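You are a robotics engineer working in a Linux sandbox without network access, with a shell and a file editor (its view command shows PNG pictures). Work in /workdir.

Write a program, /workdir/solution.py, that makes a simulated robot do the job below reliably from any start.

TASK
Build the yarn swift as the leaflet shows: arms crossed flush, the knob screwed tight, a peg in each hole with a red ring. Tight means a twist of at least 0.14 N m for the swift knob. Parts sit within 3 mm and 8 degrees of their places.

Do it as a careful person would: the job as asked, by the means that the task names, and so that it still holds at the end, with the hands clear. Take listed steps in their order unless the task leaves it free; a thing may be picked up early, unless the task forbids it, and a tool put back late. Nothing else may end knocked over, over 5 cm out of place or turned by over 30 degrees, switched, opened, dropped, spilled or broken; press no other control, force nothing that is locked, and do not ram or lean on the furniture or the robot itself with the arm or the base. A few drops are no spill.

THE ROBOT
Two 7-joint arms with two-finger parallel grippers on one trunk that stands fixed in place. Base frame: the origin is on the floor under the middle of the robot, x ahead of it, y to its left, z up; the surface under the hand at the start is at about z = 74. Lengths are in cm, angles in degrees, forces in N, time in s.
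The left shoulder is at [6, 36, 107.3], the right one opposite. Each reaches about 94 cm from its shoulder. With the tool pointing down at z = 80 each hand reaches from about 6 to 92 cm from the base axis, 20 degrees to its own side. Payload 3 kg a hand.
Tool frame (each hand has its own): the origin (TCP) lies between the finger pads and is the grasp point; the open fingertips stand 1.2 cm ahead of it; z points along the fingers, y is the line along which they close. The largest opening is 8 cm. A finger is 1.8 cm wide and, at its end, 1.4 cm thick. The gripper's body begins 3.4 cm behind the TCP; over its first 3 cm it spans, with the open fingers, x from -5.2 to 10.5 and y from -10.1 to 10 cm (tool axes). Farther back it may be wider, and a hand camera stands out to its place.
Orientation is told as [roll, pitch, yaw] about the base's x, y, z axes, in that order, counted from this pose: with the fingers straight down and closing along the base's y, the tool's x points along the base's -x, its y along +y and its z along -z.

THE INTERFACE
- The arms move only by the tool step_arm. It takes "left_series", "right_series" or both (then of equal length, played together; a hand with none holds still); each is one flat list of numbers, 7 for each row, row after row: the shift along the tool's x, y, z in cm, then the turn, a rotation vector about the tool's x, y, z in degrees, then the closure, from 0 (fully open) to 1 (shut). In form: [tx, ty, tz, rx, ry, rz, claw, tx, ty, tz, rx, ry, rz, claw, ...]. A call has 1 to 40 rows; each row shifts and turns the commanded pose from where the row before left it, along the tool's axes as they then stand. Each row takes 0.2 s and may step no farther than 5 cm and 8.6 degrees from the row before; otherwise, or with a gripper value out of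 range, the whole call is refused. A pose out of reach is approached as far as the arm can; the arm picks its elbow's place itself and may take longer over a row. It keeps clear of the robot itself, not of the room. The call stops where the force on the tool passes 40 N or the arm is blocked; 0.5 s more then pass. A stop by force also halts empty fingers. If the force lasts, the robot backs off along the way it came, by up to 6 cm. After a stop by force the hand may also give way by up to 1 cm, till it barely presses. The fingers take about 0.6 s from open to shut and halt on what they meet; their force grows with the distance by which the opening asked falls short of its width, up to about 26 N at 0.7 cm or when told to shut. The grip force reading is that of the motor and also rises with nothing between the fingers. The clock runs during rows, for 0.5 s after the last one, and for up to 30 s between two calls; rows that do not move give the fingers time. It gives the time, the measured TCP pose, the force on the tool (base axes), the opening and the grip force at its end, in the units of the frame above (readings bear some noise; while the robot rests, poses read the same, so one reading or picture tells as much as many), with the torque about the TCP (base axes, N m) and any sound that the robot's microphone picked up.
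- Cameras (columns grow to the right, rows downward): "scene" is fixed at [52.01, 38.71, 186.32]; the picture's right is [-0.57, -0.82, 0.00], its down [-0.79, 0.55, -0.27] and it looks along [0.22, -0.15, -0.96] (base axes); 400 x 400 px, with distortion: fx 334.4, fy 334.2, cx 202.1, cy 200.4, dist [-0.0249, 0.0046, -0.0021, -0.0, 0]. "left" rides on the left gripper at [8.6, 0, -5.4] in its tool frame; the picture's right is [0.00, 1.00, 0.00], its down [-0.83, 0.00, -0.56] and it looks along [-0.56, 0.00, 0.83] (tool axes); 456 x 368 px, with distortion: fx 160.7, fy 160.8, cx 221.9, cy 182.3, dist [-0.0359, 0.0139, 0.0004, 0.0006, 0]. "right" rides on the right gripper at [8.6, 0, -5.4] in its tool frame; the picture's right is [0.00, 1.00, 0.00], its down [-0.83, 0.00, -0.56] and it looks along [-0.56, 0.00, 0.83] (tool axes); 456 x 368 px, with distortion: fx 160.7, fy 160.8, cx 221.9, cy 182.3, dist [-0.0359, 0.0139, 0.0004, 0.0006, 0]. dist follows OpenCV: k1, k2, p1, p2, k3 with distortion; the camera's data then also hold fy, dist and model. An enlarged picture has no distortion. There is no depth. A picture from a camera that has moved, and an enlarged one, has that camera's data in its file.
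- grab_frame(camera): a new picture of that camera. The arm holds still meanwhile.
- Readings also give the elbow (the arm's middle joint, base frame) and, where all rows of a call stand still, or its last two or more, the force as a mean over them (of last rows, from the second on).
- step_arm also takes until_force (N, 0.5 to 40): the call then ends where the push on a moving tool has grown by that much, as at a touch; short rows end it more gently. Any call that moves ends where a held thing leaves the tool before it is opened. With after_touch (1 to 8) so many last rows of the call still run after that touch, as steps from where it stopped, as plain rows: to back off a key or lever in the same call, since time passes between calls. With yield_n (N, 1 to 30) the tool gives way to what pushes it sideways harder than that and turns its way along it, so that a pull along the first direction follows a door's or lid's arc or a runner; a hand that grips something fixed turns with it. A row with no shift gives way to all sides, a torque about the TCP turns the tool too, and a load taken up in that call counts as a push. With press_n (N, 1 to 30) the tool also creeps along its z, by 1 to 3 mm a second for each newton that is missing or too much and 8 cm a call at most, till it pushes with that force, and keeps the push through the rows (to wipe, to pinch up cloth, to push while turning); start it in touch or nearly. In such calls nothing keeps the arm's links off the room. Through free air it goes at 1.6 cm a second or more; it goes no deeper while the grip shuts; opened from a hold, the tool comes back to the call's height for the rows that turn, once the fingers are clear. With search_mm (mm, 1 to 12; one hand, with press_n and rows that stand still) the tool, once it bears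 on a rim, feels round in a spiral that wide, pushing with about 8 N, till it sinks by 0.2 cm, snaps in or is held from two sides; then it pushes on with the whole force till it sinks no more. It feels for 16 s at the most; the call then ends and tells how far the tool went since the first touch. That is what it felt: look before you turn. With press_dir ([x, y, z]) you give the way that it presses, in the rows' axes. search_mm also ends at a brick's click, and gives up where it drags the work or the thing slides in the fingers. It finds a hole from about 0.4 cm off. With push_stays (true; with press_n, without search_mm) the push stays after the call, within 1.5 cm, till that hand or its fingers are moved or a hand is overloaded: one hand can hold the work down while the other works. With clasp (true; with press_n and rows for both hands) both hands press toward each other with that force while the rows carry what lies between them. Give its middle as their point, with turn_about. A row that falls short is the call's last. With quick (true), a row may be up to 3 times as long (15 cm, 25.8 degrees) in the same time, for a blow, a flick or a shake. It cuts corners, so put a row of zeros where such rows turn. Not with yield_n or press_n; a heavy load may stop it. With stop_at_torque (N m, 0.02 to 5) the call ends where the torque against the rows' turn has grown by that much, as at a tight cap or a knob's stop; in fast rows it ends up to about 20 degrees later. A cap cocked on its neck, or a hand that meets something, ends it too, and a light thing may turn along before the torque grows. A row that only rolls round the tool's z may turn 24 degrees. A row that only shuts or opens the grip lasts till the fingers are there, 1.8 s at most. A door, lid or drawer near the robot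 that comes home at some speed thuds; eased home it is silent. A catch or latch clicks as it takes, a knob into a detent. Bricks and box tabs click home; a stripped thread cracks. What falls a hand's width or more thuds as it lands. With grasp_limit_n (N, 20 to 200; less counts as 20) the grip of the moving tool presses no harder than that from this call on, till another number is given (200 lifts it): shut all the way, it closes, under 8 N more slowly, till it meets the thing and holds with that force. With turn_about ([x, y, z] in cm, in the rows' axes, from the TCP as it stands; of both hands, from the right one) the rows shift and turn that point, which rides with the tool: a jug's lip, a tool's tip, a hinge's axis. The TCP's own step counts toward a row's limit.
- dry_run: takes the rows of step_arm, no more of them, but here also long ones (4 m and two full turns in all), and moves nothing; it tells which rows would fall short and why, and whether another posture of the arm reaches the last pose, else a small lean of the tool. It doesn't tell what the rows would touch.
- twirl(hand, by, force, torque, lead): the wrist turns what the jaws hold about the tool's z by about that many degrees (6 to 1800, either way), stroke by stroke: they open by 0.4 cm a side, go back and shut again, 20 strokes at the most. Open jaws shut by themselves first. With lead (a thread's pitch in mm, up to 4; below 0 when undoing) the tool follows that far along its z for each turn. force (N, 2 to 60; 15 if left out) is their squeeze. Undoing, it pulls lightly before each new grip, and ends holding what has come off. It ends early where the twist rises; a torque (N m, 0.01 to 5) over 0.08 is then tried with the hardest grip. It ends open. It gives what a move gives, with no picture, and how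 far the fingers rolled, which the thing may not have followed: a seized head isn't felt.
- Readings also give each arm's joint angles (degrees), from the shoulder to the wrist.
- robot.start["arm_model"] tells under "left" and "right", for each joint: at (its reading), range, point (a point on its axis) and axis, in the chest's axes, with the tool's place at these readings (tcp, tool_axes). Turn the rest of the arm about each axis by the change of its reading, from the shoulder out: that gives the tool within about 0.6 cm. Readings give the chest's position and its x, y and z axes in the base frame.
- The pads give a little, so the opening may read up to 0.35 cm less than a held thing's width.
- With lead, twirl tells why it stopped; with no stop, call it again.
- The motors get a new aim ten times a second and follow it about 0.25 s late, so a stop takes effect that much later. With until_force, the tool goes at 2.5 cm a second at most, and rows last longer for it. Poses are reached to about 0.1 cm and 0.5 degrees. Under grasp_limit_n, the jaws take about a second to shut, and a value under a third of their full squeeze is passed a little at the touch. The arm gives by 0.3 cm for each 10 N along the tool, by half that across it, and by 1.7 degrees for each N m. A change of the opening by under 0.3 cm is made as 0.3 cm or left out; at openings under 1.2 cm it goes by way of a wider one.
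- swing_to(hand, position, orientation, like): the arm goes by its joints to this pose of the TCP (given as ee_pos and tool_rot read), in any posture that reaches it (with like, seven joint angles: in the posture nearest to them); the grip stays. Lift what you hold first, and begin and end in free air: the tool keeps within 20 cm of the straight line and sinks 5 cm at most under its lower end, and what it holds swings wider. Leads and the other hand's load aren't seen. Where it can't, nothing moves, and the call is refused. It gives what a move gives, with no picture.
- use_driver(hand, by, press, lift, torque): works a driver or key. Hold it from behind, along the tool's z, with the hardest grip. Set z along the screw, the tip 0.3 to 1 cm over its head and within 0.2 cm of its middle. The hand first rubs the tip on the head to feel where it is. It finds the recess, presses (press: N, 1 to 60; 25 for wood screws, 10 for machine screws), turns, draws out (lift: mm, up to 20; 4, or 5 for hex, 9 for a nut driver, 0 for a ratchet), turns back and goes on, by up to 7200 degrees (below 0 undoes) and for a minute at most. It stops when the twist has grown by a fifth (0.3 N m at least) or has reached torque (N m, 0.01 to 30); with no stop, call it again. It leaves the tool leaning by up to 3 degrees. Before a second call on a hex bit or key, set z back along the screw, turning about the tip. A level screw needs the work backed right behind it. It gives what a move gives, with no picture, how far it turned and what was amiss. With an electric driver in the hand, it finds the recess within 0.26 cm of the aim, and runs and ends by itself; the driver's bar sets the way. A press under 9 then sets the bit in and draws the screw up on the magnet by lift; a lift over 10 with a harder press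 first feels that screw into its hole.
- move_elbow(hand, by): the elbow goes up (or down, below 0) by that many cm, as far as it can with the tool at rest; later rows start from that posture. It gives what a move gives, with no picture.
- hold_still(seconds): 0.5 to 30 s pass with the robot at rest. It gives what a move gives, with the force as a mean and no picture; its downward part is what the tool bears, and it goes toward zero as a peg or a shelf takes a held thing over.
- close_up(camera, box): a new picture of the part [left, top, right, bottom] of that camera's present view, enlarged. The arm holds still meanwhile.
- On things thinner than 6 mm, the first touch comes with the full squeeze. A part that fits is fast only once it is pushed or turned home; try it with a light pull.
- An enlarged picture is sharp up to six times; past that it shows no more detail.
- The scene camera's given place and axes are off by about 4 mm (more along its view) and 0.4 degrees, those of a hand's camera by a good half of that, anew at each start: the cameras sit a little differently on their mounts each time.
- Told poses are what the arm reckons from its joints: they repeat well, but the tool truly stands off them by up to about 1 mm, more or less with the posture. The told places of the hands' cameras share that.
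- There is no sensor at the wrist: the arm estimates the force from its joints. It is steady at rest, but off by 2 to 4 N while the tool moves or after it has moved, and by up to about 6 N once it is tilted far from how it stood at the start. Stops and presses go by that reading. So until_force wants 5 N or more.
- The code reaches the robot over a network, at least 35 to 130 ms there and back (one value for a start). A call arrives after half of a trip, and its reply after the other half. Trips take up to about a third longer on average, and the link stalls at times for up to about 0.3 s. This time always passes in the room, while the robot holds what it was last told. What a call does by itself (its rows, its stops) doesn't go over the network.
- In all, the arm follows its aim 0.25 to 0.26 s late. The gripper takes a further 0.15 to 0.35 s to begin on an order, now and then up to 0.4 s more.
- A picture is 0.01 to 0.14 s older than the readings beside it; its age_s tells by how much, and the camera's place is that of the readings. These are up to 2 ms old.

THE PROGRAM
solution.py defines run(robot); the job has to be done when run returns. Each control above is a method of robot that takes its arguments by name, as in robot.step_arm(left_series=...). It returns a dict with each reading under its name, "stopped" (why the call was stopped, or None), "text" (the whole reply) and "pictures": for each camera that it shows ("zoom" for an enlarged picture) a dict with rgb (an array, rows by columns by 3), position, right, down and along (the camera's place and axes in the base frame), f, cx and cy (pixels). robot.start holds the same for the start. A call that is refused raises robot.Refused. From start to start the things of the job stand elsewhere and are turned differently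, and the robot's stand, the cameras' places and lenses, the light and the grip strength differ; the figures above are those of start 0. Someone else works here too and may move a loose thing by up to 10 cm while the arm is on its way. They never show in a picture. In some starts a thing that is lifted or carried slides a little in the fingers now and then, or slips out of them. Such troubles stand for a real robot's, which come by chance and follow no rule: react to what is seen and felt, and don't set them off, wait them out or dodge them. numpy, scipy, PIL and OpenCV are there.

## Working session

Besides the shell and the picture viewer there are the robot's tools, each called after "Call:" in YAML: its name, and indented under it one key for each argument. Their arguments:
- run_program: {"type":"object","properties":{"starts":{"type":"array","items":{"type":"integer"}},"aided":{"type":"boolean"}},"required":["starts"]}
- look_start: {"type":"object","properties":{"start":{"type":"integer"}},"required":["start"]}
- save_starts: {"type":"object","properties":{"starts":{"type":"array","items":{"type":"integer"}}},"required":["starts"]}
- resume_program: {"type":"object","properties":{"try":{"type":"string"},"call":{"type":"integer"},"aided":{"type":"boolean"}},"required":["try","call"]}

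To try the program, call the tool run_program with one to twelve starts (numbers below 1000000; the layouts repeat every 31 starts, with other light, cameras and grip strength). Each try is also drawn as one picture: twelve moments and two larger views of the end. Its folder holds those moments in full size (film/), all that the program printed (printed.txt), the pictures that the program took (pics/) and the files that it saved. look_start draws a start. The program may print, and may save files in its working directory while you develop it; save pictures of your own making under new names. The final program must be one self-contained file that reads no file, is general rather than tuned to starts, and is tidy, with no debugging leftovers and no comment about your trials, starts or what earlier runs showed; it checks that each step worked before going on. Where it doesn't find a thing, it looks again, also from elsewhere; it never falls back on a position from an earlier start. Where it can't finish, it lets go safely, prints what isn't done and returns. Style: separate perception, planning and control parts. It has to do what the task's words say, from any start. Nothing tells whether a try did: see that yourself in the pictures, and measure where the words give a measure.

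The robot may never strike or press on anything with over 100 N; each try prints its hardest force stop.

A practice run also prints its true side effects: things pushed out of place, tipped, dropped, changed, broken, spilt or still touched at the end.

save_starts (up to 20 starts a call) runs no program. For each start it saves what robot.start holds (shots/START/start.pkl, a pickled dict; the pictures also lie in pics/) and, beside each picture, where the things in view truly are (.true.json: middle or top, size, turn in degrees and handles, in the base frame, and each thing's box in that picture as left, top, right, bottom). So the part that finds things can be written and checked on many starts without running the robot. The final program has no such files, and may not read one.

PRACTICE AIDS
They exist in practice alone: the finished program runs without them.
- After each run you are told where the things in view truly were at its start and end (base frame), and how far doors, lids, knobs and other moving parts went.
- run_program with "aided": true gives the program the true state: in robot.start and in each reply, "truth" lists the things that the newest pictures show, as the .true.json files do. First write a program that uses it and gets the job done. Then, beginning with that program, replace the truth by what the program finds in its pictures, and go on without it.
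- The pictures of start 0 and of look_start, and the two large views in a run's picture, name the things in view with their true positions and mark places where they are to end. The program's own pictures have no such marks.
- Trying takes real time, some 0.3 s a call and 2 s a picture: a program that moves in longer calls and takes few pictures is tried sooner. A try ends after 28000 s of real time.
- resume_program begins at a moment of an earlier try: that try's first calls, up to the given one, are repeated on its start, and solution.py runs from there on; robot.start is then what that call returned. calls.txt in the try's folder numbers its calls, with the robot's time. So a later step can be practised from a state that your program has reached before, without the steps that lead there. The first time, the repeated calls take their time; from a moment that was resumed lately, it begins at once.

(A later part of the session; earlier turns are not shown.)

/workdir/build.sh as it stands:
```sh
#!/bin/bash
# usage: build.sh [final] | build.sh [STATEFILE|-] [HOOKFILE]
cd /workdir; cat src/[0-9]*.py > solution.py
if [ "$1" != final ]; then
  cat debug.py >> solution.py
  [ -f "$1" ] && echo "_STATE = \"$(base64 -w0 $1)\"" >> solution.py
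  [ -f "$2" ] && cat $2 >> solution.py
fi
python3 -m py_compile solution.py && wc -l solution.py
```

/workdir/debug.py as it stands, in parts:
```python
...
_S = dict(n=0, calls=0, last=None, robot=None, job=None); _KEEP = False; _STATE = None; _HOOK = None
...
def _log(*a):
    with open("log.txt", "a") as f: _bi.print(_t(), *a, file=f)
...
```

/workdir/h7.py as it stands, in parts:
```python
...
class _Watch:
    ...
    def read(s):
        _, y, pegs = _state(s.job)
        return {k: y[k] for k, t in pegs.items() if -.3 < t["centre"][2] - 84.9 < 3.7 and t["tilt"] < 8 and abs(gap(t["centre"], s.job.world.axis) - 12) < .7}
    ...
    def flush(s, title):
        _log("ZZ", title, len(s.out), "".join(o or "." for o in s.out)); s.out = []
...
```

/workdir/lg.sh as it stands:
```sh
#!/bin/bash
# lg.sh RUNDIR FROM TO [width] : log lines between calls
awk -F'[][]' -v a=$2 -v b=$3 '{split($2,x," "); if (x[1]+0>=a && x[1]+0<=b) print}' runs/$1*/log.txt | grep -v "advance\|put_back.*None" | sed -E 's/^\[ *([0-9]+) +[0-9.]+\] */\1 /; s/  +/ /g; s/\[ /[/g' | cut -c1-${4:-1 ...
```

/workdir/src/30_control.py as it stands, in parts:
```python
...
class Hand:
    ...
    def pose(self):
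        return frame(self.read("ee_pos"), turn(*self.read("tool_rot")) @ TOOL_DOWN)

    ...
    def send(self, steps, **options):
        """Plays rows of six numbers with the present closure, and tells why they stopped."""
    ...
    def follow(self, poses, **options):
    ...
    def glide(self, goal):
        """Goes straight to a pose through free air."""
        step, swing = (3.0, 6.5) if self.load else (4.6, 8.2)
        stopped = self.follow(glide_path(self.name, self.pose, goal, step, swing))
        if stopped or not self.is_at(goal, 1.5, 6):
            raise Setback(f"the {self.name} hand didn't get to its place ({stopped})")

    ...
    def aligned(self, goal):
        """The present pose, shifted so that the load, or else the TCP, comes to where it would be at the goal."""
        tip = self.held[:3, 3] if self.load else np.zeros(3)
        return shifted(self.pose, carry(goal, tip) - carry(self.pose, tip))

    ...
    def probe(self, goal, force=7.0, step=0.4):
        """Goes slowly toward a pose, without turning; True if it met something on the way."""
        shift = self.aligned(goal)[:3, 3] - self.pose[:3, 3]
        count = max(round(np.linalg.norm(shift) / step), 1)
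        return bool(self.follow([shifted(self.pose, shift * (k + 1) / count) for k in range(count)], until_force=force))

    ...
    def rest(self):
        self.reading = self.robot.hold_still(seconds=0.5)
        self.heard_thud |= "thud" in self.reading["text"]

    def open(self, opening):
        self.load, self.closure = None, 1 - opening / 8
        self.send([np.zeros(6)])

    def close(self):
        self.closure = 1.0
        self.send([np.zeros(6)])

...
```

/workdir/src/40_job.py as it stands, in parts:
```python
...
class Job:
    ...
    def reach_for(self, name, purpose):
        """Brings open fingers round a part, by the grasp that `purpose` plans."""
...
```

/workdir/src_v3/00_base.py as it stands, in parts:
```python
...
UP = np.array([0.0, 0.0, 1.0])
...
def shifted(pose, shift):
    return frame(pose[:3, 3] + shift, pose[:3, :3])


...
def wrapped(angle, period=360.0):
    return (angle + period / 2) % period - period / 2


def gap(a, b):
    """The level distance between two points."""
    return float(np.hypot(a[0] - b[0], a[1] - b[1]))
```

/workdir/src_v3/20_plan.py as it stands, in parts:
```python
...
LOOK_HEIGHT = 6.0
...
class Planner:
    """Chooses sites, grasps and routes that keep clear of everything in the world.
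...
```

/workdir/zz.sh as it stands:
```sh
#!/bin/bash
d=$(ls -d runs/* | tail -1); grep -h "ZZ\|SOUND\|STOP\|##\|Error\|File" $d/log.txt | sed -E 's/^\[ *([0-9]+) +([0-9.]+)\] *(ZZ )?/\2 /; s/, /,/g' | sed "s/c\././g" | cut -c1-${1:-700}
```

```bash
cd /workdir && ls runs/042_start173/state* | sed 's/.*state//' | sort -n | tr '\n' ' '; cat > h9.py <<'EOF'
def _hook(job):
    world = job.world; rng = np.random.default_rng(1)
    hand, g = job.reach_for("peg 1", Planner.pick_plainly); home = hand.pose; base = world.poses["peg 1"][:3, 3]; out = []
    def own():
        return [t for t in job.robot.grab_frame(camera="scene")["truth"] if "peg" in t["name"] and gap(t["centre"], base) < 1.5 and t["tilt"] < 8]
    last = own()[0]["yaw"]
    for k in range(25):
        hand.glide(hand.aligned(shifted(home, 0.4 * UP))); hand.glide(hand.aligned(home)); z = hand.pose[2, 3]
        hand.close()
        hand.follow([shifted(hand.pose, np.r_[rng.normal(0, .03, 2), 1.6])])
        hand.follow([shifted(hand.pose, (z + 1.3 - hand.pose[2, 3]) * UP)])
        hand.open(2.6); hand.rest(); o = own()
        if not o: out.append("LOST"); break
        out.append("%+d/%.1f" % (wrapped(o[0]["yaw"] - last), o[0]["centre"][2])); last = o[0]["yaw"]
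    _log("ZZ", " ".join(out))
    return True
_HOOK = _hook
EOF
```

```text
0.z 92.z 109.z 126.z 143.z 159.z 175.z 194.z 212.z 227.z 387.z 407.z 433.z 454.z 474.z 499.z 521.z 541.z 567.z 588.z 613.z 
```

```bash
cd /workdir && ./build.sh runs/042_start173/state92.z h9.py
```

```text
2537 solution.py
```

Call:
resume_program:
  try: "042_start173"
  call: 92
  aided: true

```text
start 173: the program ran to its end; ended at 165 s after 70 calls; force stops 0; side effects: none; picture: runs/048_start173/film.png
truly, at the start (base frame, cm): swift foot middle [75.8, 34.2, 78.2], turned -97.0 degrees; bearing ring middle [80.0, 11.0, 74.5], turned -115.0 degrees; lower swift arm middle [73.5, 49.1, 75.0], turned -3.0 degrees; upper swift arm middle [85.5, 62.2, 75.0], turned -178.0 degrees; skein peg middle [76.0, -1.0, 79.9], turned -90.0 degrees; skein peg middle [76.0, -6.0, 79.9], turned -90.0 degrees; skein peg middle [76.0, -11.0, 79.9], turned -90.0 degrees; skein peg middle [76.0, -16.0, 79.9], turned -90.0 degrees; swift knob middle [71.9, 6.4, 75.3], turned 168.0 degrees
truly, at the end (base frame, cm): swift foot middle [60.9, 27.0, 78.2], turned -105.0 degrees; bearing ring middle [80.0, 11.0, 74.5], turned -115.0 degrees; lower swift arm middle [73.5, 49.1, 75.0], turned -3.0 degrees; upper swift arm middle [85.5, 62.2, 75.0], turned -178.0 degrees; skein peg middle [76.0, -1.0, 79.9], turned -90.0 degrees; skein peg middle [76.0, -6.0, 79.9], turned -90.0 degrees; skein peg middle [76.0, -11.0, 79.9], turned -90.0 degrees; skein peg middle [87.0, -24.1, 74.8], turned 121.0 degrees; swift knob middle [71.9, 6.4, 75.3], turned 168.0 degrees; leaflet middle [104.3, 17.8, 87.3], turned -83.0 degrees; sample ledger middle [118.0, -30.8, 77.9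], turned -89.0 degrees
```

```bash
cd /workdir && ./zz.sh
```

```text
164.5 +1/79.9 +2/79.9 +3/79.9 +4/79.9 -3/79.9 LOST
```

```bash
cd /workdir && cat > h9.py <<'EOF'
def _hook(job):
    world = job.world
    hand, g = job.reach_for("peg 1", Planner.pick_plainly); home = hand.pose; base = world.poses["peg 1"][:3, 3]
    def own():
        o = [t for t in job.robot.grab_frame(camera="scene")["truth"] if "peg" in t["name"] and gap(t["centre"], base) < 1.5]
        return "%.1f/%d" % (o[0]["centre"][2], o[0]["tilt"]) if o else "X"
    _log("ZZ home", hand.read("ee_pos"), hand.read("tool_rot"), base)
    for w in (1.35, 1.45, 1.6):
        hand.glide(hand.aligned(shifted(home, -0.6 * UP))); hand.close(); w0 = hand.width; hand.open(w); out = []
        for k in range(8):
            hand.probe(shifted(hand.pose, 0.25 * UP), step=0.25); out.append("%.2f:%s" % (hand.pose[2, 3] - home[2, 3], own()))
        for k in range(4):
            hand.probe(shifted(hand.pose, -0.5 * UP), step=0.25); out.append("%.2f:%s" % (hand.pose[2, 3] - home[2, 3], own()))
        _log("ZZ", w, w0, hand.width, hand.read("gripper_force"), " ".join(out)); hand.open(2.6)
    return True
_HOOK = _hook
EOF
./build.sh runs/042_start173/state92.z h9.py
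```

```text
2536 solution.py
```

Call:
resume_program:
  try: "042_start173"
  call: 92
  aided: true

```text
start 173: the program ran to its end; ended at 171 s after 105 calls; force stops 0; side effects: none; picture: runs/049_start173/film.png
truly, at the start (base frame, cm): swift foot middle [75.8, 34.2, 78.2], turned -97.0 degrees; bearing ring middle [80.0, 11.0, 74.5], turned -115.0 degrees; lower swift arm middle [73.5, 49.1, 75.0], turned -3.0 degrees; upper swift arm middle [85.5, 62.2, 75.0], turned -178.0 degrees; skein peg middle [76.0, -1.0, 79.9], turned -90.0 degrees; skein peg middle [76.0, -6.0, 79.9], turned -90.0 degrees; skein peg middle [76.0, -11.0, 79.9], turned -90.0 degrees; skein peg middle [76.0, -16.0, 79.9], turned -90.0 degrees; swift knob middle [71.9, 6.4, 75.3], turned 168.0 degrees
truly, at the end (base frame, cm): swift foot middle [60.9, 27.0, 78.2], turned -105.0 degrees; bearing ring middle [80.0, 11.0, 74.5], turned -115.0 degrees; lower swift arm middle [73.5, 49.1, 75.0], turned -3.0 degrees; upper swift arm middle [85.5, 62.2, 75.0], turned -178.0 degrees; skein peg middle [76.0, -1.0, 79.9], turned -90.0 degrees; skein peg middle [76.0, -6.0, 79.9], turned -90.0 degrees; skein peg middle [76.0, -11.0, 79.9], turned -90.0 degrees; skein peg middle [76.1, -16.1, 79.9], turned -87.0 degrees; swift knob middle [71.9, 6.4, 75.3], turned 168.0 degrees; leaflet middle [104.3, 17.8, 87.3], turned -83.0 degrees; sample ledger middle [118.0, -30.8, 77.9], turned -89.0 degrees
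```

```bash
cd /workdir && ./zz.sh
```

```text
126.3 home [76.05,-15.96,82.61] [0.1,-0.1,53.3] [ 76.02 -15.95  74.43]
140.0 1.35 1.29 1.4 0.1 -0.36:79.9/0 -0.13:79.9/0 0.15:79.9/0 0.44:79.9/0 0.67:79.9/0 0.89:80.1/0 1.10:80.3/0 1.42:80.6/0 0.94:80.1/0 0.39:79.9/0 -0.10:79.9/0 -0.57:79.9/0
154.8 1.45 1.29 1.48 0.0 -0.39:79.9/0 -0.12:79.9/0 0.11:79.9/0 0.40:79.9/0 0.65:79.9/0 0.86:79.9/0 1.13:80.1/0 1.40:80.4/0 0.88:79.9/0 0.39:79.9/0 -0.14:79.9/0 -0.55:79.9/0
169.5 1.6 1.29 1.6 0.2 -0.45:79.9/0 -0.16:79.9/0 0.07:79.9/0 0.37:79.9/0 0.64:79.9/0 0.86:79.9/0 1.09:79.9/0 1.32:80.1/0 0.89:79.9/0 0.34:79.9/0 -0.17:79.9/0 -0.64:79.9/0
```

```bash
cd /workdir && cat hx.py - > h7.py <<'EOF'
def _hook(job):
    world, hand = job.world, job.hands["left"]; rng = np.random.default_rng(SEED)
    hand.probe(shifted(hand.pose, -(LOOK_HEIGHT + 0.18 - 0.45) * UP)); home = hand.pose
    w = _Watch(job); base = world.poses["peg 4"][:3, 3]; zs = []
    def own():
        return [t for t in _S["truth"] if "peg" in t["name"] and gap(t["centre"], base) < 1.5 and t["tilt"] < 8]
    for k in range(N):
        here = shifted(home, (np.array(own()[0]["centre"]) - base) * [1, 1, 0] * (gap(own()[0]["centre"], base) > .2))
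        hand.glide(hand.aligned(shifted(here, 0.4 * UP))); hand.glide(hand.aligned(here)); z = hand.pose[2, 3]
        hand.close()
        hand.follow([shifted(hand.pose, np.r_[rng.normal(0, .03, 2), 1.05])])
        w("c"); hand.open(1.36); w("o")
        if not own(): break
        zs.append(own()[0]["centre"][2] - 84.9)
        hand.probe(shifted(hand.pose, -1.4 * UP), step=0.25); w("l")
        hand.open(2.6); w()
        if not own(): break
    w.out = [o if len(o) != 1 else "" for o in w.out]; w.out = [o for i, o in enumerate(w.out) if o or i % 4 == 3]
    w.flush("cycles %d" % (k + 1)); _log("ZZ hang", np.round(zs[:30], 1))
    return True
_HOOK = _hook
SEED = 1; N = 100
EOF
./build.sh runs/042_start173/state613.z h7.py
```

```text
2561 solution.py
```

Call:
resume_program:
  try: "042_start173"
  call: 613
  aided: true

```text
start 173: the program ran to its end; ended at 677 s after 23 calls; force stops 0; side effects: none; picture: runs/050_start173/film.png
truly, at the start (base frame, cm): swift foot middle [75.8, 34.2, 78.2], turned -97.0 degrees; bearing ring middle [80.0, 11.0, 74.5], turned -115.0 degrees; lower swift arm middle [73.5, 49.1, 75.0], turned -3.0 degrees; upper swift arm middle [85.5, 62.2, 75.0], turned -178.0 degrees; skein peg middle [76.0, -1.0, 79.9], turned -90.0 degrees; skein peg middle [76.0, -6.0, 79.9], turned -90.0 degrees; skein peg middle [76.0, -11.0, 79.9], turned -90.0 degrees; skein peg middle [76.0, -16.0, 79.9], turned -90.0 degrees; swift knob middle [71.9, 6.4, 75.3], turned 168.0 degrees
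truly, at the end (base frame, cm): swift foot middle [60.7, 27.0, 78.2], turned -158.0 degrees; lower swift arm middle [60.8, 27.1, 80.0], turned 111.0 degrees; upper swift arm middle [60.7, 27.0, 80.0], turned 21.0 degrees; skein peg middle [72.4, 30.1, 85.6], turned -145.0 degrees; skein peg middle [73.7, 14.0, 74.8], turned -124.0 degrees; skein peg middle [74.2, 70.7, 74.8], turned -99.0 degrees; skein peg middle [55.8, 17.8, 74.8], turned -121.0 degrees; swift knob middle [60.7, 27.0, 82.5], turned 147.0 degrees; leaflet middle [104.3, 17.8, 87.3], turned -83.0 degrees
```

```bash
cd /workdir && ./zz.sh
```

```text
673.2 SOUND heard: thud
676.6 cycles 2 4 o[3:-10][2:X][1:+7]l[3:X][0:X][1:X].c[3:X][1:X]
676.6 hang [0.1]
```

```bash
cd /workdir && cat > h9.py <<'EOF'
def _hook(job):
    world = job.world
    hand, g = job.reach_for("peg 1", Planner.pick_plainly); home = hand.pose; base = world.poses["peg 1"][:3, 3]
    def own():
        o = [t for t in job.robot.grab_frame(camera="scene")["truth"] if "peg" in t["name"] and gap(t["centre"], base) < 1.5]
        return "%.1f/%d" % (o[0]["centre"][2], o[0]["tilt"]) if o else "X"
    for w, up in ((1.36, .45), (1.45, .45), (1.6, .45), (1.36, .7), (1.45, .7), (1.6, .7), (1.6, 1.0)):
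        hand.glide(hand.aligned(shifted(home, (up + .4) * UP))); hand.glide(hand.aligned(shifted(home, up * UP))); z = hand.pose[2, 3]
        hand.close(); w0 = hand.width; a = own()
        hand.probe(shifted(hand.pose, 1.25 * UP), step=0.25); b = own()
        hand.closure = 1 - w / 8; hand.send([np.array([0, 0, 0.002, 0, 0, 0])]); ws = [hand.width]; c = [own() for _ in range(4)]
        hand.rest(); ws.append(hand.width); c.append(own())
        hand.probe(shifted(hand.pose, -1.75 * UP), step=0.25)
        _log("ZZ", w, "up %.2f" % (z - home[2, 3]), w0, a, b, ws, " ".join(c), own()); hand.open(2.6)
    return True
_HOOK = _hook
EOF
./build.sh runs/042_start173/state92.z h9.py; ./lg.sh 042_start173 584 613 140 | grep "reach_for l\|held\|close"; grep -E "^(58[5-8]|60[3-9]|61[0-9]) " runs/042_start173/joints.txt | cut -c1-56;  grep -E "^6[12][0-9] " runs/050_start173/joints.txt | cut -c1-56 | head -8
```

```text
2536 solution.py
586 -> reach_for left open 3.4 cost 5.2 tool [76.13, -1.03, 82.75] [0.1, -4.3, -27.8]
587 -> close width 1.29
594 f071 l held peg 4 sup 0.93 n324 [72.23 31.29 83.93] y-70.7 l1.0 d [-0.1 0. 0.01] [-0.04 0.81 0. ]
601 f073 l held peg 4 sup 0.95 n322 [72.2 31.26 81.55] y-70.8 l0.3 d [-0.09 -0.05 0.02] [0.06 0.01 -0. ]
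585 left [76.08, -0.99, 83.03] [0.1, -4.2, -27.8] [17.5,
586 left [76.13, -1.03, 82.75] [0.1, -4.3, -27.8] [17.7,
587 left [76.14, -1.02, 82.76] [0.1, -4.3, -27.8] [17.7,
588 left [76.15, -1.04, 85.28] [0.1, -4.3, -27.8] [17.5,
603 left [72.18, 31.12, 89.42] [0.0, -4.6, -70.8] [-24.8
604 left [72.21, 31.17, 88.79] [0.0, -4.6, -70.8] [-24.6
608 left [72.23, 31.19, 87.88] [0.0, -4.6, -70.8] [-24.3
609 left [72.22, 31.2, 87.88] [0.0, -4.6, -70.8] [-24.3,
610 left [72.19, 31.21, 93.95] [0.0, -4.6, -70.8] [-26.0
614 left [55.91, 27.86, 101.9] [-0.1, -0.5, -9.2] [-23.3
617 left [72.17, 31.15, 88.11] [0.0, -4.6, -70.8] [-23.9
619 left [72.15, 31.17, 88.49] [0.0, -4.6, -70.8] [-24.0
620 left [72.17, 31.15, 88.2] [0.0, -4.6, -70.8] [-23.9,
621 left [72.18, 31.15, 88.19] [0.0, -4.6, -70.8] [-23.9
622 left [72.26, 31.2, 89.19] [0.0, -4.6, -70.8] [-24.2,
624 left [72.25, 31.2, 89.19] [0.0, -4.6, -70.8] [-24.2,
626 left [72.33, 31.16, 88.15] [0.1, -4.8, -70.8] [-23.8
628 left [72.34, 31.13, 88.1] [0.1, -4.6, -70.8] [-23.7,
```

Call:
resume_program:
  try: "042_start173"
  call: 92
  aided: true

```text
start 173: the program ran to its end; ended at 195 s after 133 calls; force stops 0; side effects: none; picture: runs/051_start173/film.png
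truly, at the start (base frame, cm): swift foot middle [75.8, 34.2, 78.2], turned -97.0 degrees; bearing ring middle [80.0, 11.0, 74.5], turned -115.0 degrees; lower swift arm middle [73.5, 49.1, 75.0], turned -3.0 degrees; upper swift arm middle [85.5, 62.2, 75.0], turned -178.0 degrees; skein peg middle [76.0, -1.0, 79.9], turned -90.0 degrees; skein peg middle [76.0, -6.0, 79.9], turned -90.0 degrees; skein peg middle [76.0, -11.0, 79.9], turned -90.0 degrees; skein peg middle [76.0, -16.0, 79.9], turned -90.0 degrees; swift knob middle [71.9, 6.4, 75.3], turned 168.0 degrees
truly, at the end (base frame, cm): swift foot middle [60.9, 27.0, 78.2], turned -105.0 degrees; bearing ring middle [80.0, 11.0, 74.5], turned -115.0 degrees; lower swift arm middle [73.5, 49.1, 75.0], turned -3.0 degrees; upper swift arm middle [85.5, 62.2, 75.0], turned -178.0 degrees; skein peg middle [76.0, -1.0, 79.9], turned -90.0 degrees; skein peg middle [76.0, -6.0, 79.9], turned -90.0 degrees; skein peg middle [76.0, -11.0, 79.9], turned -90.0 degrees; skein peg middle [76.0, -16.1, 79.9], turned -112.0 degrees; swift knob middle [71.9, 6.4, 75.3], turned 168.0 degrees; leaflet middle [104.3, 17.8, 87.3], turned -83.0 degrees; sample ledger middle [118.0, -30.8, 77.9], turned -89.0 degrees
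```

```bash
cd /workdir && ./zz.sh
```

```text
134.6 STOP stopped in row 3 (right hand): the force on the tool changed by as muc [76.04,-15.89,84.27] [1.4,-0.6,1.1]
134.6 1.36 up 0.41 1.29 79.9/0 81.2/0 [1.52,1.52] 79.9/1 79.9/1 79.9/1 79.9/1 79.9/1 79.9/1
144.4 STOP stopped in row 3 (right hand): the force on the tool changed by as muc [76.09,-15.91,84.26] [0.4,-0.6,3.2]
144.4 1.45 up 0.44 1.25 79.9/0 81.1/0 [1.52,1.52] 79.9/0 79.9/0 79.9/0 79.9/0 79.9/0 79.9/0
154.3 1.6 up 0.38 1.25 79.9/1 81.2/1 [1.64,1.64] 79.9/2 79.9/2 79.9/2 79.9/2 79.9/2 79.9/0
163.9 STOP stopped in row 7 (right hand): the force on the tool changed by as muc [76.12,-15.87,83.4] [-0.1,-0.4,2.3]
163.9 1.36 up 0.83 1.4 79.9/0 81.1/0 [1.4,1.4] 81.1/0 81.1/0 81.1/0 81.1/0 81.1/0 79.9/1
173.4 STOP stopped in row 3 (right hand): the force on the tool changed by as muc [76.09,-15.95,84.57] [1.6,0.1,-0.4]
173.4 1.45 up 0.75 1.36 79.9/1 81.1/1 [1.52,1.52] 79.9/1 79.9/1 79.9/1 79.9/1 79.9/1 79.9/1
183.7 1.6 up 0.79 1.36 79.9/1 81.1/1 [1.64,1.64] 79.9/1 79.9/1 79.9/1 79.9/1 79.9/1 79.9/0
194.2 1.6 up 0.95 1.44 79.9/0 81.1/0 [1.64,1.64] 79.9/0 79.9/0 79.9/0 79.9/0 79.9/0 79.9/0
```

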